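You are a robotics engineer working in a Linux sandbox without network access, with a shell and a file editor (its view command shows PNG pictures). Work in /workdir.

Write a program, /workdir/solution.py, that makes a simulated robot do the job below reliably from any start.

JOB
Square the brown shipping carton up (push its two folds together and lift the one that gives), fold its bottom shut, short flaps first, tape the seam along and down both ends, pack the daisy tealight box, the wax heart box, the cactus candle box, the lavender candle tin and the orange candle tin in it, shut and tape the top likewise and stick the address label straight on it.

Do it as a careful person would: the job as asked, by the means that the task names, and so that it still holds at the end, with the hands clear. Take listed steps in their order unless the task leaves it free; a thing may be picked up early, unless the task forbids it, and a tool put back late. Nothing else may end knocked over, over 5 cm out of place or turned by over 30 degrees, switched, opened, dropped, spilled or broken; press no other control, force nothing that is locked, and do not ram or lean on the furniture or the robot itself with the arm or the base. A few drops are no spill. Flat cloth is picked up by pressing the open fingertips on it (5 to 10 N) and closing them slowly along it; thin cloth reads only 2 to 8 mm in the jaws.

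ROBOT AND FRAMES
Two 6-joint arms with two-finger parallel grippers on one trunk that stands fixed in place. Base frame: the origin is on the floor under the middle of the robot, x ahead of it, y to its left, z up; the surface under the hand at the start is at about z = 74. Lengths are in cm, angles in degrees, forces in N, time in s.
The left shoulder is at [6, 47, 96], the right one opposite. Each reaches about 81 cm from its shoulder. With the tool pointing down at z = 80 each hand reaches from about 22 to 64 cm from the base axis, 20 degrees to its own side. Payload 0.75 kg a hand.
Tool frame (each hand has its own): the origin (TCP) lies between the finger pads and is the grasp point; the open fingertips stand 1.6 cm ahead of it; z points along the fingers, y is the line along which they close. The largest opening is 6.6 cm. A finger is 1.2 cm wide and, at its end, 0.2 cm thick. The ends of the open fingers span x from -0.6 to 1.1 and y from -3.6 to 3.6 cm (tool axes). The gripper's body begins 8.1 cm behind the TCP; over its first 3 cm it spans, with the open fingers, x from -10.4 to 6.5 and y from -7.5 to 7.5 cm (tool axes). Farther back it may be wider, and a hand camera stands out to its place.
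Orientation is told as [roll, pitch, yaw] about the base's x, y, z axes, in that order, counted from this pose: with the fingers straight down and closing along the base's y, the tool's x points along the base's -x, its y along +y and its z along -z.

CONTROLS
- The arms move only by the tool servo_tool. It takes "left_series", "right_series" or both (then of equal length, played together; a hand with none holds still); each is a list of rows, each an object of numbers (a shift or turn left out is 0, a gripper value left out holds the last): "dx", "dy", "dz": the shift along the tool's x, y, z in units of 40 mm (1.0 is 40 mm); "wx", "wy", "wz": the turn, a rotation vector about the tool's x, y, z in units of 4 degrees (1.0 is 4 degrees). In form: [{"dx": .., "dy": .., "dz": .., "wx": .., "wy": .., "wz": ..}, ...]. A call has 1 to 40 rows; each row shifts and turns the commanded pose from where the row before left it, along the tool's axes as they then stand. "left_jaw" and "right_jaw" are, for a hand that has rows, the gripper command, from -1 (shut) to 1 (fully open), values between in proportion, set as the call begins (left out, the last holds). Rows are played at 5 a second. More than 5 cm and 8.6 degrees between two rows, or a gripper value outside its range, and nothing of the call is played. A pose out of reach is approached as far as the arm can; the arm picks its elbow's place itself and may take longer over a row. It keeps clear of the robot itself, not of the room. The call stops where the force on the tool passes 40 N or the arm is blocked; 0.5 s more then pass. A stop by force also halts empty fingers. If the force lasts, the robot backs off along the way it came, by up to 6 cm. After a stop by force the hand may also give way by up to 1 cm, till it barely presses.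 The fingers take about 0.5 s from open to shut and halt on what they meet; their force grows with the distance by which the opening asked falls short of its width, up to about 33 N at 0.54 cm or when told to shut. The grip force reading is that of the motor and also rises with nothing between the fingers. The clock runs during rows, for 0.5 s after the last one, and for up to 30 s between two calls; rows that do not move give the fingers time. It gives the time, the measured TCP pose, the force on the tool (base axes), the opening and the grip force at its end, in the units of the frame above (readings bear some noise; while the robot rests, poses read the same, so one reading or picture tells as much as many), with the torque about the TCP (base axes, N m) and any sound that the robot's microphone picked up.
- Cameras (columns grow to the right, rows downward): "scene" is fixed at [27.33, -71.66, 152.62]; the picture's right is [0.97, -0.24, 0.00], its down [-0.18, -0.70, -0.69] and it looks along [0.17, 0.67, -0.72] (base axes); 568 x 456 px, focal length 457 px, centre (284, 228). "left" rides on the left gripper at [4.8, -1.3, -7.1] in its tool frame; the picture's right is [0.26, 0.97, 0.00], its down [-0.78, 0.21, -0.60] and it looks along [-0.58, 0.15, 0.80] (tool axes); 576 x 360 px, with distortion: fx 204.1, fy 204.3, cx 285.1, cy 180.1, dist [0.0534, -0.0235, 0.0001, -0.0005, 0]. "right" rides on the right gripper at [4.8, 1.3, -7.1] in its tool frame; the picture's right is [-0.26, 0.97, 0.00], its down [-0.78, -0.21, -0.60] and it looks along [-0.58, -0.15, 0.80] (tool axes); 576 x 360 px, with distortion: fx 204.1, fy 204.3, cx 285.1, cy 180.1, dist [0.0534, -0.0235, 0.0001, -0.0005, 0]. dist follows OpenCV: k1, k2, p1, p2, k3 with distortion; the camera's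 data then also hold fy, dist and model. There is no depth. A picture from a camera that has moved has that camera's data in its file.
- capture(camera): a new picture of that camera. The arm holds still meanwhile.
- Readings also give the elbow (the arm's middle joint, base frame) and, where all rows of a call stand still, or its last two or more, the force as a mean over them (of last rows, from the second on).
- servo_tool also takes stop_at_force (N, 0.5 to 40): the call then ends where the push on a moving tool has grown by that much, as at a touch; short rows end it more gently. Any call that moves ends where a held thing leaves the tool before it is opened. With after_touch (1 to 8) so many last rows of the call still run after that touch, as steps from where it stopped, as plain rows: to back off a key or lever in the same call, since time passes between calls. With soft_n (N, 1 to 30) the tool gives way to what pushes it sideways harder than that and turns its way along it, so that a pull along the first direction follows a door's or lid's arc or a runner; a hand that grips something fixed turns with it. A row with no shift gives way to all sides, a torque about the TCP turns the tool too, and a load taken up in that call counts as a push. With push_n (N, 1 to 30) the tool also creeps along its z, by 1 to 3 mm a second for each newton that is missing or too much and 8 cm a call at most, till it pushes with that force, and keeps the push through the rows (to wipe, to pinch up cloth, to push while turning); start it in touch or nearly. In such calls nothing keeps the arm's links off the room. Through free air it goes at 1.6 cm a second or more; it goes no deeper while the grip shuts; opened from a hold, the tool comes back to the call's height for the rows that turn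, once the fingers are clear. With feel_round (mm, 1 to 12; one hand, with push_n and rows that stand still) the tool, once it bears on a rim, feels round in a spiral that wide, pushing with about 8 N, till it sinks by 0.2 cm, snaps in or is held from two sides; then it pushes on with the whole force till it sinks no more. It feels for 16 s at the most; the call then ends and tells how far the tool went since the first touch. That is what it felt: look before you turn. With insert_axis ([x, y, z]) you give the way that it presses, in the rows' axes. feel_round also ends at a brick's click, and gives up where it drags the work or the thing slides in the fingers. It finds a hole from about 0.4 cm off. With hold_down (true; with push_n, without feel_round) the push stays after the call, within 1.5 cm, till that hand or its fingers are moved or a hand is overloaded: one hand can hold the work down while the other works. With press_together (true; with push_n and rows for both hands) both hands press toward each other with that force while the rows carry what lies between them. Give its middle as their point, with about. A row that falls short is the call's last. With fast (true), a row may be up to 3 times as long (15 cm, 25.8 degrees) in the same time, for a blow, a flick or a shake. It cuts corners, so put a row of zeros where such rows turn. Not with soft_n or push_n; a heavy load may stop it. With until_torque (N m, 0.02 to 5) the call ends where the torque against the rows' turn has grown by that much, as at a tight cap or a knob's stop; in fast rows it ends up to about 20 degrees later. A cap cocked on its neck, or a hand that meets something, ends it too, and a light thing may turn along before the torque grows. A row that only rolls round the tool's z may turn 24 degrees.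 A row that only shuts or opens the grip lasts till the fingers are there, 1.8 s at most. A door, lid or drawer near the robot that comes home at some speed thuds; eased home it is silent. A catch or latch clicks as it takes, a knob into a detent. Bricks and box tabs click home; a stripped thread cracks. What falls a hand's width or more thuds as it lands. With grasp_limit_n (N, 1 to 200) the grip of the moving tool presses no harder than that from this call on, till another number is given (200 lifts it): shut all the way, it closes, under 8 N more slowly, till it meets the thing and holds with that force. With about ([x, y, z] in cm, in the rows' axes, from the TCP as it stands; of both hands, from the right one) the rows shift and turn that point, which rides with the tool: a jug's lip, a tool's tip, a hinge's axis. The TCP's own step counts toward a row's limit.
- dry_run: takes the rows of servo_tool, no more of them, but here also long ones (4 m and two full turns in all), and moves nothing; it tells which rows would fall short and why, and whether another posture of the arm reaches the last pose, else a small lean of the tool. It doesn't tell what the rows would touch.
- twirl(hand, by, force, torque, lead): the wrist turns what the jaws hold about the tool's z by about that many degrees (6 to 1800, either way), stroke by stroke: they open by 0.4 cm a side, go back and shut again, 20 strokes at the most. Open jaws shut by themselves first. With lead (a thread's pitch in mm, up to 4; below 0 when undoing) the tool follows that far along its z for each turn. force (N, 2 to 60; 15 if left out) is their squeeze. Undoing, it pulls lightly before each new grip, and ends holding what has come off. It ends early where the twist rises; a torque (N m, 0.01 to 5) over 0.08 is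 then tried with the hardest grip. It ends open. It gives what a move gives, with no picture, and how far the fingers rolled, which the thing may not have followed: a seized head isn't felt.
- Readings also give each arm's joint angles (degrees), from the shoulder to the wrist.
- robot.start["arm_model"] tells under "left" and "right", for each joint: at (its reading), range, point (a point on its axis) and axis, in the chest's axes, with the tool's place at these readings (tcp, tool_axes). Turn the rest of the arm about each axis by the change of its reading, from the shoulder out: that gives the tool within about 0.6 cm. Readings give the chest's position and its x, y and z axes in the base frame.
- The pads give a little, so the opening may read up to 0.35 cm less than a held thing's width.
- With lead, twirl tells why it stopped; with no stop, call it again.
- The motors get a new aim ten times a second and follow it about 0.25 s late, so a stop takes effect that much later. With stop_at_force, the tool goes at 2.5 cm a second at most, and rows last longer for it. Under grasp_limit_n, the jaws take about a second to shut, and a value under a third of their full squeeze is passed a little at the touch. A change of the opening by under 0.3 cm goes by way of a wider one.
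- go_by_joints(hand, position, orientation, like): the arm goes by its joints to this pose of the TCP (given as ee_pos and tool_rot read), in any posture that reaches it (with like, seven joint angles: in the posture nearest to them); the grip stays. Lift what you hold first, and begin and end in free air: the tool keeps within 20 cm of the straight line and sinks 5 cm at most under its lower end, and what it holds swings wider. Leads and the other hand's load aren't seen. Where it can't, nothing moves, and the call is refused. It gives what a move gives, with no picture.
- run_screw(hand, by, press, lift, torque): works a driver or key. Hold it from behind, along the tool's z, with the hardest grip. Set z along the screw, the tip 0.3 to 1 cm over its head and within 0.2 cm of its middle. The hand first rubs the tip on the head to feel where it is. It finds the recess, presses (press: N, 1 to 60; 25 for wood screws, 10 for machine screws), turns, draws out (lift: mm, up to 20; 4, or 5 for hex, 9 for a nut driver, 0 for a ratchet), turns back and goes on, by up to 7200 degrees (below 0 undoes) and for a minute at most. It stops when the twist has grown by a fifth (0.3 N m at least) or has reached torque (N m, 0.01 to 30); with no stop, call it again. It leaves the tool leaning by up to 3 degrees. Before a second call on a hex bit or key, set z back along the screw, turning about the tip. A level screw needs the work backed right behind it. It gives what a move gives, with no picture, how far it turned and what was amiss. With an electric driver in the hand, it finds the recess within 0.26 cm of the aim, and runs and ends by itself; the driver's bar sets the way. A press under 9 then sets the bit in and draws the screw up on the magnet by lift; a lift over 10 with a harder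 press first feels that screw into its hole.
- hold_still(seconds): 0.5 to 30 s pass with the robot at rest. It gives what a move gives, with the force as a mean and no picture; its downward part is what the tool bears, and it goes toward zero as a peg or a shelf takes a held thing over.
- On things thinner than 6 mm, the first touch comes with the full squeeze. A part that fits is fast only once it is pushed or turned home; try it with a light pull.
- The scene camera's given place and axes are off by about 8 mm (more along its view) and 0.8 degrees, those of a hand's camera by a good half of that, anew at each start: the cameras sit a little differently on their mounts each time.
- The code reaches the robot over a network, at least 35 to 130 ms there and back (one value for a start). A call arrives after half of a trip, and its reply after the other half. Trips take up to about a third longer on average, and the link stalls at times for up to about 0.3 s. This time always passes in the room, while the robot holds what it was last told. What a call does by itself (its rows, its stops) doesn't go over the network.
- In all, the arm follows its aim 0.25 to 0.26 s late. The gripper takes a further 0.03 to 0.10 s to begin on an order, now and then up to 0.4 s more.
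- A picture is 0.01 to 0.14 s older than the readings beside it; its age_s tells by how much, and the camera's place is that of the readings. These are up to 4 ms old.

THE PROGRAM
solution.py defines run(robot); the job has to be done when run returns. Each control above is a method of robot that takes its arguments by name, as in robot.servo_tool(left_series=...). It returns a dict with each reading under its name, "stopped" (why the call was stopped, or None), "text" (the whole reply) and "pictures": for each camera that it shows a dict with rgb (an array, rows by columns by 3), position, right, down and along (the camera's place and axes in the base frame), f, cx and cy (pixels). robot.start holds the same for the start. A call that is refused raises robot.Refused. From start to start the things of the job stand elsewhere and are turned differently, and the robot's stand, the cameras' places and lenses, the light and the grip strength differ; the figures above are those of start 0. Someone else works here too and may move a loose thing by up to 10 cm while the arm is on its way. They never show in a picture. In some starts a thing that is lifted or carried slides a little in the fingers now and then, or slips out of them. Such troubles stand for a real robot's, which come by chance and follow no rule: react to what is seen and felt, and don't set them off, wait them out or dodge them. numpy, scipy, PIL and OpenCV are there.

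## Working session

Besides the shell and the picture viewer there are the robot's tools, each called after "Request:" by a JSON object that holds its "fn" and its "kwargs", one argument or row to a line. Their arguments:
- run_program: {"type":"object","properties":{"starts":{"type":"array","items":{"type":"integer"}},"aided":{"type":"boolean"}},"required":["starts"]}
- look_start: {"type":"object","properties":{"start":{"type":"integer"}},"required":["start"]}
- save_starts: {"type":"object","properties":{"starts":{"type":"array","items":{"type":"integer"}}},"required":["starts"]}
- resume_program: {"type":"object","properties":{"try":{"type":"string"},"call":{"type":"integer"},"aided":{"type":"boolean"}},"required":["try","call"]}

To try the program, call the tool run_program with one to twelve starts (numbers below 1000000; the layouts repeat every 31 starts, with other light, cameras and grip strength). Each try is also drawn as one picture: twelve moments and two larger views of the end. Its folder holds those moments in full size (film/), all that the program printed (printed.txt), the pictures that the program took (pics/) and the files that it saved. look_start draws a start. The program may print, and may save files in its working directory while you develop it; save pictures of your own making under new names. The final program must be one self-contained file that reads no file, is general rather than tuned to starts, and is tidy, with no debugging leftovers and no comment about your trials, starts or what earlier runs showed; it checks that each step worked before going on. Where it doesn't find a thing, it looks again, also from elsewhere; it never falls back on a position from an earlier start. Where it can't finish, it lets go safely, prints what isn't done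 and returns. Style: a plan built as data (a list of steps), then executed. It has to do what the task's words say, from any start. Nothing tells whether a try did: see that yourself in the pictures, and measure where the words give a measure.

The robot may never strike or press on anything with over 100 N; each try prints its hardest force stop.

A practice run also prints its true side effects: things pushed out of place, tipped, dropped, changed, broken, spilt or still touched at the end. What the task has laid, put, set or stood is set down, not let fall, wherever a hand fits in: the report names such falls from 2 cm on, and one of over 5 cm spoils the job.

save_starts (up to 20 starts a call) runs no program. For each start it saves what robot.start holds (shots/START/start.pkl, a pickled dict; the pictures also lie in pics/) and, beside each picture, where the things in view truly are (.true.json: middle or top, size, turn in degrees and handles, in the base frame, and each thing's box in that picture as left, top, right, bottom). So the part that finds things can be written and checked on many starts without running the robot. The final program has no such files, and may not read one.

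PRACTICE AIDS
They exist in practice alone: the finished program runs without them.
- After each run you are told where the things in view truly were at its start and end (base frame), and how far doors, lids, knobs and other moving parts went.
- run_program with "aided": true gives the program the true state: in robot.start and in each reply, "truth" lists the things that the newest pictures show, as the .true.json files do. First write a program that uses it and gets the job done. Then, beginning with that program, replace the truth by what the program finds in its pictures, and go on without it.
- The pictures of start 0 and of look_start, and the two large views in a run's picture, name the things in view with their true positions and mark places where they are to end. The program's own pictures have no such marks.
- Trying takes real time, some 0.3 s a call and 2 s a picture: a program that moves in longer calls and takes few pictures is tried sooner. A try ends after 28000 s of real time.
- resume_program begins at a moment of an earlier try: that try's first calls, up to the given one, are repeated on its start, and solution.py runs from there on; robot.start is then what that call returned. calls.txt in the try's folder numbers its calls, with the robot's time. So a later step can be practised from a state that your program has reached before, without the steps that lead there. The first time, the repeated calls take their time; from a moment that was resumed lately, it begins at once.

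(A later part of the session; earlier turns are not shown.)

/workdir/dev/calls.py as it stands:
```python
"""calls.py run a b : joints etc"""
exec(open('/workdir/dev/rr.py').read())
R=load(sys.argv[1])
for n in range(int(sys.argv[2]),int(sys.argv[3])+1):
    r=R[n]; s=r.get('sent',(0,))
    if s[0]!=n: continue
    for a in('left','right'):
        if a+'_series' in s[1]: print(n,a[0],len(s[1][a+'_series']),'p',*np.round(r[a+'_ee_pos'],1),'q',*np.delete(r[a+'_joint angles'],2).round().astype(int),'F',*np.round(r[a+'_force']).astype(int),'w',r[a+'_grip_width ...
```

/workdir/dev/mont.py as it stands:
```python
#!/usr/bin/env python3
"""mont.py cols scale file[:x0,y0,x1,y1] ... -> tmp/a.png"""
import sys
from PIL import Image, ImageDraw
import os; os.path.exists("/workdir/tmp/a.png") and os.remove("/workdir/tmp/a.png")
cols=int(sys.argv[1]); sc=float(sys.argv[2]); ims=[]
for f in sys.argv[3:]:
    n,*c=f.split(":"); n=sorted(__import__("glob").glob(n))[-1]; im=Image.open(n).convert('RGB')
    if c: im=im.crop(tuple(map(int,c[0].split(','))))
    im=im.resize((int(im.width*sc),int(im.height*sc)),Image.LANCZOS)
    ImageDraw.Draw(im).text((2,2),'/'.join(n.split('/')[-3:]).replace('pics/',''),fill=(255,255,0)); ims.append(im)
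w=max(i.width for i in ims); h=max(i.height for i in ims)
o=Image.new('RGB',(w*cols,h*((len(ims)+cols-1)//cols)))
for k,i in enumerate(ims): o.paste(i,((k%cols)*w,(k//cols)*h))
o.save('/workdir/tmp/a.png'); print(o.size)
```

View /workdir/tmp/a.png

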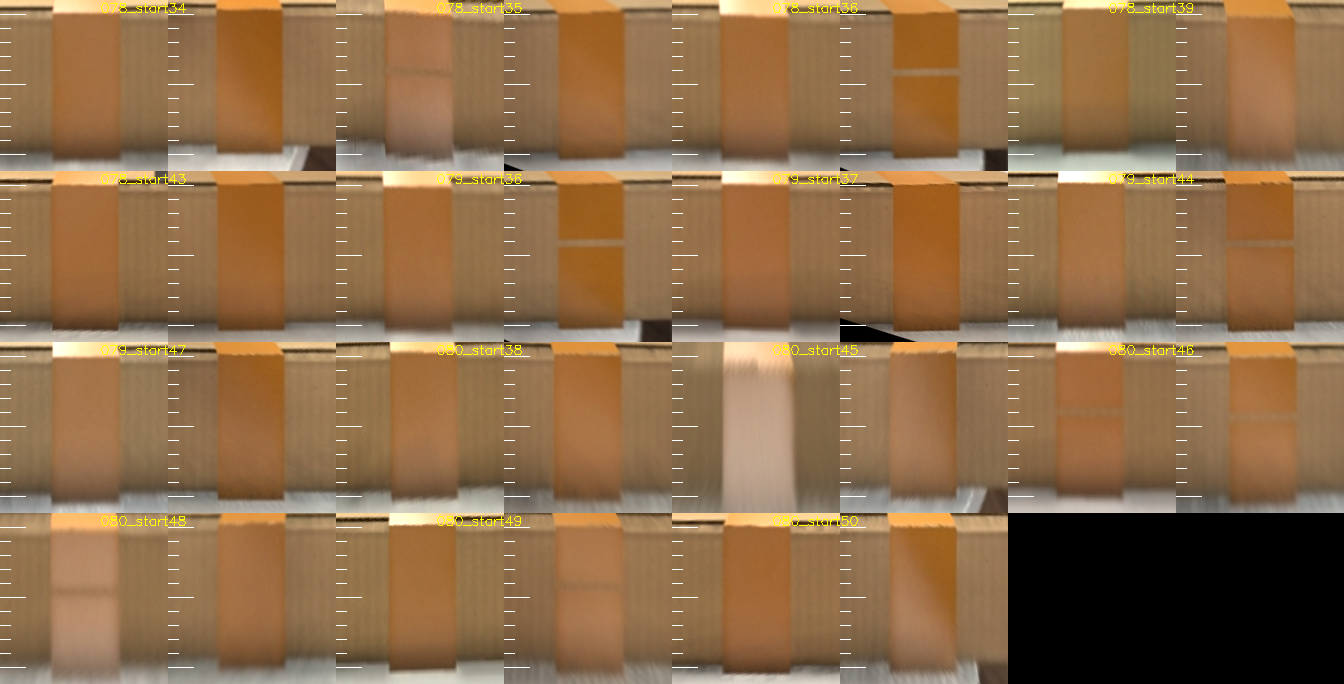

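```bash
cd /workdir; sed -n '1,/^def lower_in/p' src/i_goods.py; sed -n '/^def pack/,/^def take_label/p' src/i_goods.py | head -40; f(){ sed 's/\. / /g; s/\.\]/]/g; s/  */ /g; s/\[ /[/g' | cut -c1-170; };  awk '/#63 /{f=1} f{print} /next 3/{if(f)exit}' runs/080_start51/log.txt | grep -v "find \|carton [01]" | f; python3 dev/calls.py 080_start51 85 95; awk '/mark 544/{f=1} f{print} /TROUBLE/{if(f)exit}' runs/080_start41/log.txt | f;  python3 dev/mont.py 2 1 runs/080_start41/c54[6-9]_?.png
```

```text
# ---------------------------------------------------------------------------------------------------------------------
# Packing and labelling
# ---------------------------------------------------------------------------------------------------------------------

ANY_LEAN = (0, 10, -10, 20, -20, 30, 40)


@dataclass
class Berth:
    """A good's place in the carton, and how the hand gets there between the walls."""
    landing: tuple  # x and y at which it comes down past the goods that are in already
    resting: tuple  # x and y at which it is set down
    home: tuple     # x and y to which it is then pushed
    heading: float  # toward which the fingers lean, from the carton's x
    leans: tuple    # of the fingers: the first for setting it down, any of them for picking it up


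def hover_over(job, arm, thing, hover, opening):
    """Bring a hand to a pose near a thing, and measure the thing afresh from there."""
    job.body.travel(arm, hover, job.obstacles(), opening)
    views, expected = job.look(arm, scene=False), marks_on(thing.blocks())
    if not job.is_gone(thing, views):
        thing.pose = find_thing(job.screened(views, thing), thing, around(thing.pose.p, 3.6)) or thing.pose
        if cdist(marks_on(thing.blocks()), expected).min(1).max() < 1.6:
            return
    raise Trouble(f"the {thing.name} has been moved")


def release(job, arm, *way_out, opening=WIDE, speed=8):
    job.body.set_jaws(arm, opening, 0.6)
    del job.held[arm]
    arm.load = arm.load[:0]
    job.body.move(arm, *way_out, speed=speed)
    job.body.anchor(arm)


def leaning(headings, lean):
    """Attitudes with level jaws and the fingers leaning toward the headings."""
    return turn(Z, headings) @ turn(Y, -lean) @ POINTING_DOWN


def grasp_place(good, middles, attitudes):
    return middles + good.height / 2 * Z - attitudes @ vec(0.45, 0, 0.6)


def grasp_headings(good, yaw):
    return yaw + np.arange(0, 360, max(good.yaws.stop, 15))


def grasp_ease(job, arm, good, middles, attitudes):
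    """How easily a hand comes down on a good, for stacks of places of the good and attitudes of the hand."""
    places, obstacles = grasp_place(good, middles, attitudes), job.obstacles(good, TABLE_TOP)
    ease, q = job.body.ease(arm, places, attitudes, obstacles, WIDE)
    for height in (4.5, 9):
        fit = ease > 0
        ease[fit] = np.minimum(ease[fit], job.body.ease(arm, places[fit] + height * Z, attitudes[fit], obstacles, WIDE)[0])
    return np.minimum(ease, AMPLE) - np.abs(q[:, 5]) / 600


def best_grasp(job, arm, good, leans):
    """The ease, lean and attitude of the best grasp on a good where it stands."""
    options = [(lean, axes) for lean in leans for axes in leaning(grasp_headings(good, good.pose.yaw), lean)]
    leans, attitudes = map(np.array, zip(*options))
    ease = grasp_ease(job, arm, good, good.pose.p, attitudes)
    best = (ease - np.abs(leans) / 80).argmax()
    return ease[best], leans[best], attitudes[best]


def pick_up(job, arm, good, leans):
    """Take a good off the table; returns the lean at which it is held."""
    body = job.body
    e, lean, axes = best_grasp(job, arm, good, leans)
    log('   grasp', arm.name, good.name[:6], good.pose.p[:2].round(), round(e, 1), lean)
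    hover_over(job, arm, good, Pose(grasp_place(good, good.pose.p, axes) + 9 * Z, axes), WIDE)
    axes = min(leaning(grasp_headings(good, good.pose.yaw), lean), key=lambda option: angle_between(option, arm.pose.R))
    pose = Pose(grasp_place(good, good.pose.p, axes), axes)
    body.settle(arm, pose.shifted((good.height / 2 + 2) * Z), speed=8)
    job.confirm(good, arm)
    body.move(arm, pose, speed=2.5)
    dbg(job, ('good', good, arm, 'down', lean), False)
    if body.lag(arm)[2] > 0.8:
        raise Trouble(f"a finger has come down on the {good.name}")
    body.set_jaws(arm, 0, 0.6)
    if body.width(arm) < 3.5:
        body.set_jaws(arm, WIDE)
        raise Trouble(f"the hand has missed the {good.name}")
    job.held[arm], job.homes[good], arm.opening = good, [pose.shifted(7 * Z), pose], body.width(arm)
    corners = pose.local(marks_on(good.blocks())[::5])
    arm.load = np.c_[corners, np.full(len(corners), 0.3)]
    body.move(arm, pose.shifted(7 * Z), speed=8)
    body.anchor(arm)
    return lean


def shift_good(job, arm, good, merit):
    """Move a good to the best of the free spots on the table; merit rates stacks of middles and yaws like an ease."""
    body = job.body
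    job.rest(body.other(arm))
    lean = best_grasp(job, arm, good, ANY_LEAN)[1]
    spots = lattice(np.arange(job.edge + 5, 62, 1.5), np.arange(-8, 28, 1.5), (good.pose.p[2],))
    spots = spots[gap_to(job.obstacles(good, TABLE_TOP), spots[:, None], 0) > 3]
    middles, yaws = np.repeat(spots, 24, 0), np.tile(np.arange(0, 360, 15), len(spots))
    outline = marks_on(good.bulk)[::3] @ np.swapaxes(turn(Z, yaws), 1, 2)
    room = gap_to(job.obstacles(good, TABLE_TOP), middles[:, None] + outline, 0.5)
    ease = np.minimum(room, grasp_ease(job, arm, good, middles, leaning(yaws, lean)))
    middles, yaws, ease = (values[ease >= min(ease.max(), 0.2)] for values in (middles, yaws, ease))
    worth = merit(middles, yaws)
    best = (np.minimum(ease, worth) + 0.1 * (ease + worth)).argmax()
    log('   spot', middles[best], yaws[best], ease[best].round(1), worth[best].round(1))
    axes = leaning(yaws[best], pick_up(job, arm, good, (lean,)))
    pose = Pose(grasp_place(good, middles[best], axes), axes)
    body.travel(arm, pose.shifted(6 * Z), job.obstacles(good))
    body.move(arm, pose.shifted(1.5 * Z), pose, speed=4)
    good.pose = level(*middles[best], yaws[best])
    release(job, arm, pose.shifted(9 * Z))


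def hand_over(job, good, leans):
    """With the left hand, move a good to where the right hand can take it."""
    def taking(middles, yaws):
        return np.max([grasp_ease(job, job.right, good, middles, leaning(yaws + swing, max(leans)))
                       for swing in range(0, 360, max(good.yaws.stop, 45))], 0)

    job.rest(job.left)
    shift_good(job, job.left, good, taking)
    job.rest(job.left)


def make_room(job):
    """Move aside the goods that stand where the left hand will push the flat carton, or where the carton will stand."""
    zones = [Block(place_for(job, *place), (END + 2, HALF_WIDTH + 2.5, 9)) for place in (WORKING_PLACE, PACKING_PLACE)]
    zones.append(Block(place_for(job, *PACKING_PLACE), (END + 7, HALF_WIDTH + 9, 9)))
    if job.carton.flat:
        zones += room_for_squaring(squaring_place(job))
    for good in sorted(job.goods, key=lambda good: -good.pose.p[1]):
        def aside(middles, yaws):
            outline = middles[:, None] + marks_on(good.bulk)[::3] @ np.swapaxes(turn(Z, yaws), 1, 2)
            room = np.minimum(gap_to(zones, outline, 0), gap_to(job.obstacles(good, TABLE_TOP), outline, 1.5))
            return np.minimum(room, AMPLE) - np.abs(middles[:, 1] - 20) / 20

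        if gap_to(zones, marks_on(good.blocks()), 0) < 0:
            job.rest(job.left, job.right)
            ease, arm = max(((best_grasp(job, arm, good, ANY_LEAN)[0], arm) for arm in job.body.arms),
                            key=lambda option: min(option[0], 0.5))
            if ease > 0:
                shift_good(job, arm, good, aside)


def lower_in(job, good, berth, lean):
def pack(job, index, berth):
    good = job.goods[index]
    if not job.carton.surrounds(good.pose.p):
        job.rest(job.left)
        if best_grasp(job, job.right, good, berth.leans)[0] < 0.5:
            hand_over(job, good, berth.leans)
        lower_in(job, good, berth, pick_up(job, job.right, good, berth.leans))
    for attempt in range(3):
        if not push_home(job, good, berth) and attempt:
            break
        job.find(good, job.survey_carton())
        log('   packed at', job.carton.pose.local(good.pose.p))
        dbg(job, ('good', good, job.right, 'truly', 0), False)
        if not job.carton.surrounds(good.pose.p):
            raise Trouble(f"the {good.name} is not in the carton")
    good.pose = None
    job.wanted.remove(good)


PINCH = Pose((0.25, 0, FINGERTIP), np.c_[Z, X, Y])  # the label's axes at the fingertips, in the tool frame
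PINCH_TO_MIDDLE, LABEL_DROOP = 3.9, 12
LABEL_END = vec(-5, 4.1, TOP)  # where the label's far end goes on the carton


def take_label(job):
#63 !!TROUBLE the cactus candle box has been moved make_room/shift_good/pick_up/confirm d=[-0 0.6 0 ] dyaw=0 tilt 0 lW 2 B:0,?,0,0 T:0,?,0,?
 squaring place 1.8 [0 3] -8
 spot [46.75 23.5 76 ] 300 1.5 1.3
 grasp left cactus [39 2] 1.4 0
#86 down cactus l 0 in tool [0.4 -0.7 1.5] in carton [27.5 -1.4 -9.7] yaw -11 tilt 0 w 6.6 lag [0.2 -0.1 -0.1] 
 TEXT 91 ['heard: thud']
 state d=[-0.1 0.6 0 ] dyaw=0 tilt 0 lW 2 B:0,-0,0,0 T:0,?,?,?
== mark 92 t=202.7 cpu=16 next 3: lay the flat carton within reach
86 l 6 p 39.0 1.2 77.7 q 54 56 54 1 70 -22 F 0 0 3 w 6.6
87 l 3 p 39.0 1.1 77.6 q 54 56 54 1 70 -22 F -1 1 6 w 5.0
88 l 6 p 39.0 1.0 85.3 q 54 50 50 1 79 -22 F 1 -1 -6 w 5.0
89 l 12 p 46.7 22.7 83.8 q 30 32 87 2 61 -30 F 11 -7 -4 w 5.0
90 l 8 p 46.5 22.9 77.7 q 30 38 89 1 53 -29 F 0 1 6 w 5.0
91 l 3 p 46.5 22.9 77.7 q 30 38 89 1 53 -29 F 3 -3 0 w 6.61
92 l 6 p 46.8 22.8 87.0 q 30 29 85 1 65 -29 F 1 -1 -6 w 6.61
93 l 15 p 35.2 -8.6 95.6 q 58 40 55 16 59 8 F -5 10 0 w 6.61
94 r 9 p 34.7 -35.3 99.0 q 28 -13 118 -10 67 -14 F 0 2 5 w 6.63
== mark 544 t=1118.1 cpu=75 next 17: pack the orange candle tin
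 spot [34.25 5.5 75.9 ] 300 1.5 1.5
 grasp left orange [60 31] 1.4 0
 find orange [60.9 28.5] 0 [0.08 0.25 0 ] 0.6 0.73
#549 !!TROUBLE the orange candle tin has been moved pack/hand_over/shift_good/pick_up/hover_over d=[0.3 -0.5 -0 ] dyaw=-0 tilt 90 lW 88 B:?,?,?,? T:0,-0,-47,-51
(1152, 456)
```

View /workdir/tmp/a.png

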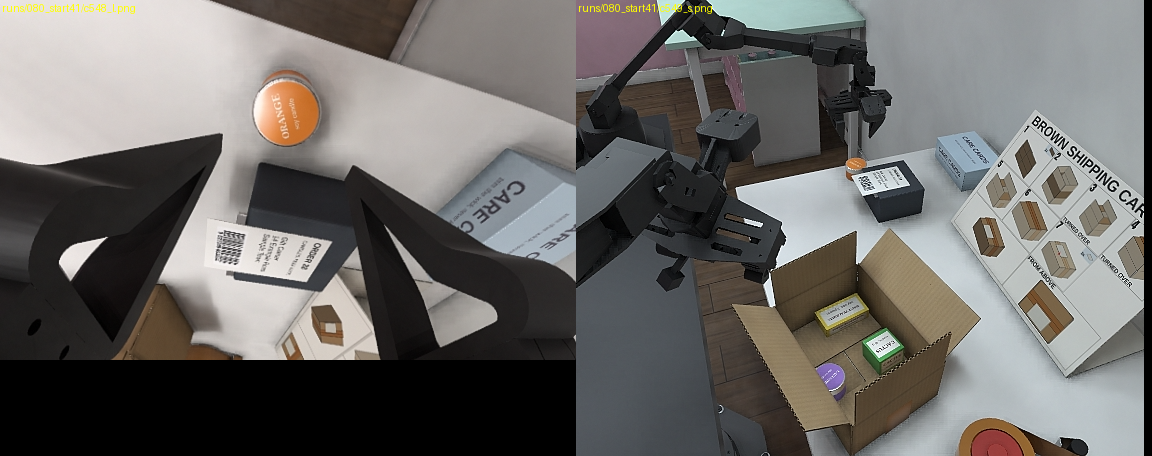

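```bash
cd /workdir; ls; wc -l src/*.py
```

```text
dev
pics
runs
shots
solution.py
src
start0
tmp
   152 src/a_geometry.py
   129 src/b_arm.py
   272 src/c_motion.py
   181 src/d_things.py
   257 src/e_vision.py
   194 src/f_job.py
   426 src/g_carton.py
   252 src/h_tape.py
   323 src/i_goods.py
   140 src/j_plan.py
  2326 total
```

```bash
cd /workdir; cat src/g_carton.py
```

```text
# ---------------------------------------------------------------------------------------------------------------------
# Handling the carton
# ---------------------------------------------------------------------------------------------------------------------

WORKING_PLACE, PACKING_PLACE = (-17, 129), (-21, 105)  # y and yaw
OVERFOLD = 131


class Squaring:
    """How the hands open the lying carton.

    A flat carton only buckles open if the fold that stays down is stopped at its very bottom. So the shut left hand
    stands on the table a little way off that fold, and the open right hand pushes the carton up to it by the other.
    """

    def __init__(self, job, carton, clutter):
        self.left, self.right, self.carton = job.left, job.right, carton
        corner = carton.pose(HALF_WIDTH * sin(carton.skew) - HALF_LENGTH + 1, 0, 0)
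        self.ground = level(*corner[:2], TABLE, carton.pose.yaw)
        self.along, self.first = self.ground.R[:, 0], 90 - carton.skew
        self.keys, self.attitudes, self.ease = (min(self.first, 89), 90, 110, OVERFOLD), {}, AMPLE
        slanted = [axes_along(-sin(lean) * self.along - cos(lean) * Z, side * self.along)
                   for lean in range(24, 46, 3) for side in SIDES]
        upright = astride(self.ground.R[:, 1], Z, (0,))
        for arm, options, opening in ((job.left, np.array(slanted), SHUT), (job.right, upright, WIDE)):
            stages = [Stage(self.place(arm, folds[arm], options), options, clutter + shape.blocks())
                      for shape, folds in map(self.opened, self.keys)]
            self.attitudes[arm], ease = choose_attitudes(arm, stages, opening)
            self.ease = min(self.ease, ease + 0.9 * (arm is job.left))
        for poses in (self.hands(self.first, -2), self.hands(OVERFOLD, 1.6)):
            self.ease = min(self.ease, *(arm.comfort(*arm.solve(pose.p, pose.R)) for arm, pose in poses.items()))
        landing = self.hands(self.first, -2)[job.right]
        hull = job.right.hull(job.right.solve(landing.p[None], landing.R)[0], job.right.hand_balls(WIDE))
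        self.ease = min(self.ease, gap_to([block for block in clutter if block is not TABLE_TOP], *hull)[0] + 0.2)

    def opened(self, angle):
        """The carton opened to an angle, and the places at its folds where the hands bear on it."""
        base = self.ground @ Pose(R=turn(Y, -max(angle - 90, 0)))
        middle = vec(HALF_LENGTH - HALF_WIDTH * cos(angle), 0, CARD + HALF_WIDTH * sin(angle))
        folds = {self.left: base(2 * HALF_LENGTH, 0, 0),
                 self.right: base(2 * HALF_WIDTH * vec(-cos(angle), 0, sin(angle))) - 0.5 * Z}
        return self.carton.at(base @ Pose(middle, turn(X, -90)), skew=90 - angle), folds

    def place(self, arm, fold, axes):
        return np.where(Z, touching(fold, Z, axes), touching(fold, -arm.sign * self.along, axes))

    def hands(self, angle, squeeze, lift=0.0, slack=0.0):
        """The tools' poses: the right one squeezing toward the left one, and that one standing off by some slack."""
        folds = self.opened(angle)[1]
        folds[self.right] += squeeze * unit(folds[self.left] - folds[self.right])
        folds[self.left] += slack * self.along
        axes = {arm: attitude_at(angle, self.keys, self.attitudes[arm]) for arm in folds}
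        return {arm: Pose(self.place(arm, folds[arm] + lift * Z, axes[arm]), axes[arm]) for arm in folds}

    def pressing(self, angle, force, weight, squeeze=0.0):
        """The left hand bears on the table with some weight; its arm is braced only where it is soft, at its waist."""
        poses = self.hands(angle, squeeze)
        sideways = unit(np.cross(Z, poses[self.left].p - self.left.shoulder))
        return {self.left: Press(poses[self.left], -force * (self.along @ sideways) * sideways - weight * Z),
                self.right: Press(poses[self.right], force * self.along)}

    def buckle(self, body, weight):
        """Push the folds of the flat carton together and lift the right one; tells whether the carton has opened."""
        first = self.first
        body.together(self.pressing(first, 0, weight, -2))
        body.together(*(self.pressing(angle, 13, weight) for angle in (first, first + 10)), speed=2, dwell=2.4)
        body.together(*(self.pressing(angle, 9, weight) for angle in (first + 18, 28, 36)), speed=2)
        log('   popped', weight, *(body.lag(a).round(1) for a in body.arms))
        return (body.lag(self.left) - body.lag(self.right)) @ self.along < 1.2


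def room_for_squaring(carton):
    """The space that the flat carton takes, and the left hand at its fold."""
    middle = level(*carton.pose.p, carton.pose.yaw)
    return [Block(middle, (22.3, 14.3, 9)), Block(middle @ Pose((21, 0, 0)), (6, 3.5, 9))]


def squaring_place(job):
    """The flat carton at the nearest place where both hands can work its folds, with few goods in the way."""
    carton, best = job.carton, (np.inf, job.carton)
    fixed = job.obstacles(carton, TABLE_TOP, *job.goods)
    moves = lattice((0, -3, -6, -9), (-6, -3, 0, 3, 6, 9, 12), (-16, -8, 0, 8, 16, 24))
    efforts = np.linalg.norm(moves * (1, 1, 0.3), axis=1) / 10 + 0.6 * moves.any(1)
    for move, effort in zip(moves[efforts.argsort()], np.sort(efforts)):
        shifted = carton.at(nudged(carton.pose, move))
        effort += 0.7 * sum(gap_to(room_for_squaring(shifted), marks_on(good.blocks()), 0) < 0 for good in job.goods)
        effort += max(job.edge + 10 - shifted.pose.p[0], 0) + 9 * move.any() * (gap_to(fixed, marks_on(shifted.blocks()), 1) < 0)
        if effort < best[0]:
            effort += 4 * max(0.55 - Squaring(job, shifted, fixed + [TABLE_TOP]).ease, 0)
            best = min(best, (effort, shifted), key=lambda option: option[0])
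    log('   squaring place', round(best[0], 1), (best[1].pose.p - carton.pose.p)[:2], round(best[1].pose.yaw - carton.pose.yaw))
    return best[1]


def slide_flat_carton(job):
    """If the flat carton lies awkwardly, draw it over the table with the fingertips of both hands."""
    body = job.body
    for _ in range(3):
        job.survey_carton()
        if not job.carton.flat:
            return
        way = [level(*carton.pose.p[:2], TABLE + 1, carton.pose.yaw) for carton in (job.carton, squaring_place(job))]
        if np.allclose(way[0](X), way[1](X)):
            return
        paths = {}
        for arm, along in ((job.left, 16), (job.right, -7)):
            options = ATTITUDES[ATTITUDES[:, 2, 2] < -0.4]
            slant = options[:, 2, 2] + 4 * options[:, 2, 0] ** 2
            spots = [pose(along, 0, 0) for pose in way]
            stages = [Stage(touching(spot, Z, options), options, job.obstacles(), slant) for spot in spots]
            (first, last), e = choose_attitudes(arm, stages, SHUT)
            log('   slide', round(e, 1))
            body.travel(arm, touch(spots[0] + 3 * Z, Z, first).pose, job.obstacles(), SHUT)
            drawn = touch(spots[1], Z, last, 7)
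            paths[arm] = [touch(spots[0], Z, first), touch(spots[0], Z, first, 7),
                          Press(drawn.pose, drawn.force + 3 * unit(spots[1] - spots[0] + 1e-6)), drawn.pose,
                          drawn.pose.shifted(4 * Z)]
        job.confirm_carton()
        body.stroke(paths, speed=3)
        job.carton = job.carton.at(way[1] @ way[0].inverse() @ job.carton.pose)
        dbg(job, 'slid')
    job.survey_carton()


def square_up(job):
    """Push the two folds together and lift the right one; then fold on past square, so that the creases take a set."""
    if job.carton.standing or abs(job.carton.skew) < 15:
        return
    body, work = job.body, Squaring(job, job.carton, job.obstacles(job.carton))
    first, hands = work.first, work.hands
    log('   ease', round(work.ease, 2))
    for arm, opening in ((job.left, 0), (job.right, WIDE)):
        body.travel(arm, hands(first, -2, 5)[arm], job.obstacles(), opening)
    job.confirm_carton()
    body.together(hands(first, -2, 0.3), work.pressing(first, 0, 4, -2), speed=3.5)
    if job.carton.flat:
        job.carton = work.opened(36)[0]
        if not any(work.buckle(body, weight) for weight in (6, 10, 13)):
            raise Trouble("the carton has stayed flat")
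        first = 40
    body.together(*(hands(angle, 1.6) for angle in np.linspace(first, OVERFOLD, 22)), dwell=8)
    dbg(job, 'over')
    body.together(*(hands(angle, 1) for angle in np.linspace(OVERFOLD, 90, 10)), hands(84, -1, 0.5, 1), hands(84, -2, 5, 2))
    job.carton = work.opened(84)[0]
    job.survey_carton()
    if abs(job.carton.skew) > 22:
        raise Trouble("the carton has not stayed open")


def place_for(job, y, yaw):
    """A pose for the carton within reach of both hands, far enough from the table's edge."""
    farther = max(job.edge - 31, 0)
    return level(40 + farther, y, TABLE, yaw - 0.7 * farther)


def way_of(carton, goal, roll, hold, clutter):
    """The carton, squared, at the key moments of being lifted, rolled about its x, carried and set down at a goal."""
    start = replace(carton, skew=0.0).resting()
    swing = wrap(goal.yaw - start.pose.yaw)
    end = start.at(Pose(goal.p, turn(Z, swing) @ start.pose.R @ turn(X, roll))).resting()
    aloft = []
    for share in np.linspace(0, 1, 3 + abs(roll) // 18):
        advance = min(share * (1 + abs(roll) // 180), 1)
        spot = start.pose(hold) + advance * (end.pose(hold) - start.pose(hold))
        axes = turn(Z, swing * advance) @ start.pose.R @ turn(X, roll * share)
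        for gap in (2.5, 4.5, 6.5, 9) if roll else (0.3,):
            key = start.at(Pose(spot - axes @ hold, axes)).resting(gap)
            if gap_to(clutter, marks_on(key.blocks()), 0) > 1:
                break
        aloft.append(key)
    heights = vec(*(key.pose(hold)[2] for key in aloft))
    arch = np.minimum(np.maximum.accumulate(heights), np.maximum.accumulate(heights[::-1])[::-1])
    return [carton, *(key.at(key.pose.shifted(rise * Z)) for key, rise in zip(aloft, arch - heights)), end]


class WallHold:
    """How a hand bears on its end wall while the carton is carried. Fingers that lean far over would slip."""

    def __init__(self, arm, way, hold, clutter, opening, options):
        self.arm, self.hold, self.opening = arm, hold, opening
        keys = (way[0], *way, way[-1])
        self.poses = [key.pose for key in keys]
        self.standoff, stages = 1.8 + 3 * abs(sin(way[0].skew)), []
        for index, key in enumerate(keys):
            point, normal = self.spot(index)
            attitudes = options(key.pose.R)
            lean = np.degrees(np.arccos(np.minimum(-attitudes[..., 2] @ normal, 1)))
            stages.append(Stage(touching(point, normal, attitudes), attitudes, clutter + replace(key, skew=0.0).blocks(),
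                                (np.maximum(lean - 20, 0) / 10) ** 2))
        self.attitudes, ease = choose_attitudes(arm, stages, opening)
        squareness = min(arm.sign * axes[:, 2] @ pose.R[:, 0] for axes, pose in zip(self.attitudes, self.poses))
        self.merit = min(ease, 1.1) + 5 * squareness
        self.e = round(float(ease), 1), round(float(np.degrees(np.arccos(squareness))))

    def spot(self, index):
        """Where the fingertips are at a moment of the way, and the wall's normal. They begin and end clear of it."""
        pose, gap = self.poses[index], self.standoff * (index in (0, len(self.poses) - 1))
        return pose(self.hold - self.arm.sign * (END + gap) * X), -self.arm.sign * pose.R[:, 0]

    def waypoint(self, index, force=0.0):
        return touch(*self.spot(index), self.attitudes[index], force)


def carry(job, goal, rolls=(0,), hold=vec(0, 0, 1.5), force=7.0):
    """Carry the carton between the hands to a goal, rolling it on the way by the handiest of the given angles.

    The open right hand steers one end wall with both fingertips; the shut left one is the pivot at the other.
    """
    body, left, right, clutter = job.body, job.left, job.right, job.obstacles(job.carton)
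    options = []
    for way in (way_of(job.carton, goal, roll, hold, clutter) for roll in rolls):
        for line in turn(X, (0, -20, 20, 180, 160, 200))[..., 1]:
            leaning = turn(line, np.arange(-40, 41, 5)) @ axes_along(X, line)
            options.append((way, WallHold(right, way, hold, clutter, WIDE, lambda axes: axes @ leaning)))
    way, steering = max(options, key=lambda option: option[1].merit)
    pivot = WallHold(left, way, hold, clutter, SHUT, lambda axes: ATTITUDES[ATTITUDES[..., 2] @ axes[:, 0] < -cos(42)])
    log('   carry', goal.p[:2], [o[1].e for o in options], steering.e, pivot.e)

    def hands(index, push=0.0):
        return {grip.arm: grip.waypoint(index, push) for grip in (steering, pivot)}

    def spread():
        return (body.lag(left) - body.lag(right)) @ unit(left.pose.p - right.pose.p)

    for grip in (steering, pivot):
        body.travel(grip.arm, grip.waypoint(0).pose, job.obstacles(), grip.opening)
    job.confirm_carton()
    body.together(hands(1), hands(1, force), speed=2.5)
    dbg(job, 'held')
    holding = spread()
    for part in np.array_split(np.arange(2, len(way) + 1), len(way) // 4):
        body.together(*(hands(index, force) for index in part), speed=7)
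        log('   spread', round(spread() - holding, 2)) if abs(spread() - holding) > 0.4 else None
        if spread() < holding - 0.9:
            raise Trouble("the carton has slipped from between the hands")
    job.carton = way[-1]
    dbg(job, 'down')
    body.together(hands(len(way)), hands(len(way) + 1), speed=2.5)


def bring_to(job, place):
    """See that the carton stands square at its place, and push it there if it does not."""
    goal = place_for(job, *place)
    for attempt in range(4):
        job.survey_carton()
        if not job.carton.standing:
            raise Trouble("the carton has fallen on its side")
        if (np.linalg.norm((job.carton.pose.p - goal.p)[:2]) < 1.3 and abs(job.carton.pose.yaw - goal.yaw) < 3
                and abs(job.carton.skew) < 7 + 4 * attempt):
            return
        carry(job, goal, force=7.0 if job.goods[0] in job.wanted else 10.0)
    raise Trouble("the carton does not stay in its place")


def stand_bottom_up(job):
    if not job.carton.standing:
        carry(job, place_for(job, *WORKING_PLACE), (90,), vec(0, 0, 0))
    bring_to(job, WORKING_PLACE)


def see_which_way_up(job):
    """With its bottom shut, the carton has much the same outline on any side; the tape's ends tell how it lies."""
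    for swerve in (0, 40, 40):
        views = job.survey_carton(swerve, outward=1.2)
        shapes = [fit_carton(views, job.carton.rolled(angle), 0)[1] for angle in (0, 90, 180, 270)]
        shown = [max(taped(views, shape.pose, *line).mean() for line in TAPE_ENDS) for shape in shapes]
        log('   way up', shown)
        if np.diff(sorted(shown))[-1] >= 0.5:
            job.carton = shapes[np.argmax(shown)]
            return
    raise Trouble("the ends of the bottom's tape are not to be seen")


def turn_upright(job):
    for _ in range(5):
        if job.carton.lower == CLOSED:
            return bring_to(job, WORKING_PLACE)
        see_which_way_up(job)
        pose = job.carton.pose
        if roll := 90 * round(atan2(pose.R[2, 1], -pose.R[2, 2]) / 90):
            carry(job, place_for(job, *PACKING_PLACE), (roll,) if roll % 180 else (-180, 180), vec(0, 0, -1.5), 9.0)
        else:
            job.carton = Carton(pose @ Pose(R=turn(X, 180)), 0.0, STRAIGHT, CLOSED)
    raise Trouble("the carton does not turn with the hands")


class FlapPair:
    """Two opposite flaps, pushed by both hands at once so that the light carton stays where it is."""

    def __init__(self, job, hands, course, along=0.0, standoff=2.2):
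        """hands: for each arm, (flap, opening). course: the flaps' angles with the distances from the crease."""
        self.job, self.hands, self.along = job, hands, along
        self.angles, self.radii = np.array(course, float).T
        self.way = np.sign(self.angles[-1] - self.angles[0])
        self.keys = np.linspace(self.angles[0], self.angles[-1], 6)
        self.moments = [(self.keys[0], standoff), *((key, 0) for key in self.keys)]
        self.poses, self.ease = {}, []
        for arm in (job.left, job.right, job.left):
            self.poses[arm] = self.plan(arm, job.body.other(arm))
        log('   flaps', np.round(self.ease, 1), *([round(np.degrees(np.arcsin(p.R[:, 2] @ job.carton.pose.R[:, 0]))) for p in P[::2]] for P in self.poses.values()))

    def plan(self, arm, other):
        """A hand's poses, first clear of its flap and then on it.

        Until the other hand's are known, it keeps to its own half. Hands that lean opposite ways would spin the carton.
        """
        job, (flap, opening) = self.job, self.hands[arm]
        wall = job.carton.wall(flap).R
        options = ATTITUDES if opening == SHUT else astride(wall[:, 1], Z, range(-90, 91, 5))
        stages = []
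        for index, (angle, gap) in enumerate(self.moments):
            point, normal = self.spot(flap, angle, gap)
            cost = 40 * np.maximum(options[..., 2] @ normal + sin(24 if self.way > 0 else 8), 0)
            rival = Block(Pose(job.carton.pose(self.along, 0, 30), wall), (0, 22, 22))
            if other in self.poses:
                theirs = self.poses[other][index]
                rival = other.obstacle(other.solve(theirs.p, theirs.R)[0], self.hands[other][1])
                cost += 4 * (self.way < 0) * ((options[..., 2] - theirs.R[:, 2]) @ wall[:, 1]) ** 2
            obstacles = [rival, *job.obstacles(job.carton), *self.carton_at(angle).blocks()]
            stages.append(Stage(touching(point, normal, options), options, obstacles, cost))
        attitudes, ease = choose_attitudes(arm, stages, opening)
        self.ease.append(ease)
        return [touch(*self.spot(flap, *moment), axes).pose for moment, axes in zip(self.moments, attitudes)]

    def carton_at(self, angle):
        moved = [flap for flap, _ in self.hands.values()]
        carton = self.job.carton
        return replace(carton, upper=tuple(angle if i in moved else carton.upper[i] for i in range(4)))

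    def spot(self, flap, angle, gap=0.0):
        """Where a hand pushes on a flap, and the normal there. A flap that hangs outward is raised by its edge."""
        frame = self.carton_at(angle).flap(flap)
        if self.way > 0 > angle:
            frame = frame @ Pose((0, 0, FLAP), turn(Y, angle)) @ Pose((0, 0, -FLAP))
        radius = np.interp(self.way * angle, self.way * self.angles, self.radii)
        point = frame(self.way * (CARD / 2 + gap), 0, radius) + self.along * self.job.carton.pose.R[:, 0]
        return point, self.way * frame.R[:, 0]

    def waypoint(self, arm, angle, force=0.0):
        axes = attitude_at(self.way * angle, self.way * self.keys, [pose.R for pose in self.poses[arm][1:]])
        return touch(*self.spot(self.hands[arm][0], angle), axes, force)

    def reached(self, arm):
        """The angle to which a hand has pushed its flap."""
        hinge = self.carton_at(0).flap(self.hands[arm][0])
        x, _, z = hinge.local(self.job.body.tool(arm)(lattice((-0.35, 0.85), (0,), (FINGERTIP,)))).T
        return self.way * (self.way * atan2(-x, z) + atan2(CARD / 2, np.hypot(x, z))).max()

    def approach(self):
        for arm, (_, opening) in self.hands.items():
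            self.job.body.travel(arm, self.poses[arm][0], self.job.obstacles(), opening)
        self.job.confirm_carton()

    def push(self, angles, force=0.0, **options):
        paths = {arm: [self.waypoint(arm, angle, force) for angle in angles] for arm in self.hands}
        self.job.body.stroke(paths, **options)


def fold_short_flaps(job, deepest):
    """Fold the short flaps well into the carton, so that they stay about level when they are let go."""
    body = job.body
    pair = FlapPair(job, {job.left: (0, WIDE), job.right: (1, WIDE)}, [(0, 7), (45, 6.5), (90, 5.5), (deepest, 3.8)])
    pair.approach()
    pair.push(np.linspace(0, deepest, 20))
    for force in (3, 6, 9):
        if short := [arm for arm in body.arms if pair.reached(arm) < deepest - 2]:
            body.stroke({arm: [pair.waypoint(arm, deepest, force)] for arm in short})
    body.wait(7)
    reached = [pair.reached(arm) for arm in body.arms]
    dbg(job, f'short over {np.round(reached)}')
    pair.push(np.linspace(deepest, 65, 7))
    body.together({arm: arm.pose @ Pose((0, 0, -7)) for arm in body.arms})
    job.carton = replace(pair.carton_at(SET * deepest), skew=0.0)
    if min(reached) < 130:
        raise Trouble("a short flap has not gone far enough down")


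def fold_long_flaps(job):
    """Fold the long flaps shut, and leave the left hand holding both down with a finger on either side of the seam."""
    bring_to(job, WORKING_PLACE)
    body, left, right, pose = job.body, job.left, job.right, job.carton.pose
    first = min(*job.carton.upper[2:], -3)
    pair = FlapPair(job, {left: (3, SHUT), right: (2, WIDE)}, [(first, 6.5), (5, 7.3), (40, 7.3), (90, 6.3)], along=4)
    pair.approach()
    pair.push(np.linspace(first, 45, 12), force=3)
    for force in (6, 10, None):  # the flaps may have to ride up over the corners of the short ones
        angle = np.mean([pair.reached(arm) for arm in body.arms])
        dbg(job, f'long before {force}: {angle:.0f}', False)
        if angle > 33:
            break
        if force is None:
            raise Trouble("the long flaps jam on the short ones")
        pair.push([angle + 10], force, dwell=1.6)
    pair.push(np.linspace(50, 88, 7), force=2)
    pair.push([90], force=4)
    dbg(job, 'long shut')
    job.carton = replace(job.carton, upper=CLOSED)
    if max(body.lag(arm)[2] for arm in body.arms) > 1.2:
        raise Trouble("the long flaps do not lie flat")
    options = np.concatenate([astride(pose.R @ turn(Z, slant)[:, 1], Z) for slant in range(-40, 41, 10)])
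    spot = pose(7.5, 0, TOP)
    ease, q = body.ease(left, touching(spot + 1.5 * Z, Z, options), options, job.obstacles(), WIDE)
    axes = options[(np.minimum(ease, 1) - np.abs(q - left.q).max(1) / 150).argmax()]
    log('   straddle', ease.max().round(1), angle_between(axes, left.pose.R).round())
    body.move(left, touch(pose(7, -2.5, TOP + 0.8), Z, axes), touch(pose(7.5, -1.4, TOP + 0.8), Z, axes), speed=3.5)
    body.set_jaws(left, WIDE)
    body.move(left, touch(spot + 0.6 * Z, Z, axes), touch(spot, Z, axes, 10), speed=2)
    body.move(right, right.pose @ Pose((0, 0, -7)))
    body.anchor(right)
    dbg(job, 'straddled')


def open_wide(job):
    """Bend the long top flaps outward, to make room for the hand."""
    course = [(angle, 6.2) for angle in (0, -30, -60, -90)]
    pair = FlapPair(job, {job.left: (3, SHUT), job.right: (2, SHUT)}, course, along=3, standoff=1.4)
    pair.approach()
    pair.push(np.linspace(0, -90, 10), dwell=4)
    dbg(job, 'splayed')
    job.body.together({arm: arm.pose.shifted(9 * Z - 2 * arm.pose.R[:, 2]) for arm in job.body.arms})
    job.carton = pair.carton_at(-52)
    bring_to(job, PACKING_PLACE)
    if max(job.carton.upper[2:]) > -35:
        raise Trouble("the long flaps have sprung back up")
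```

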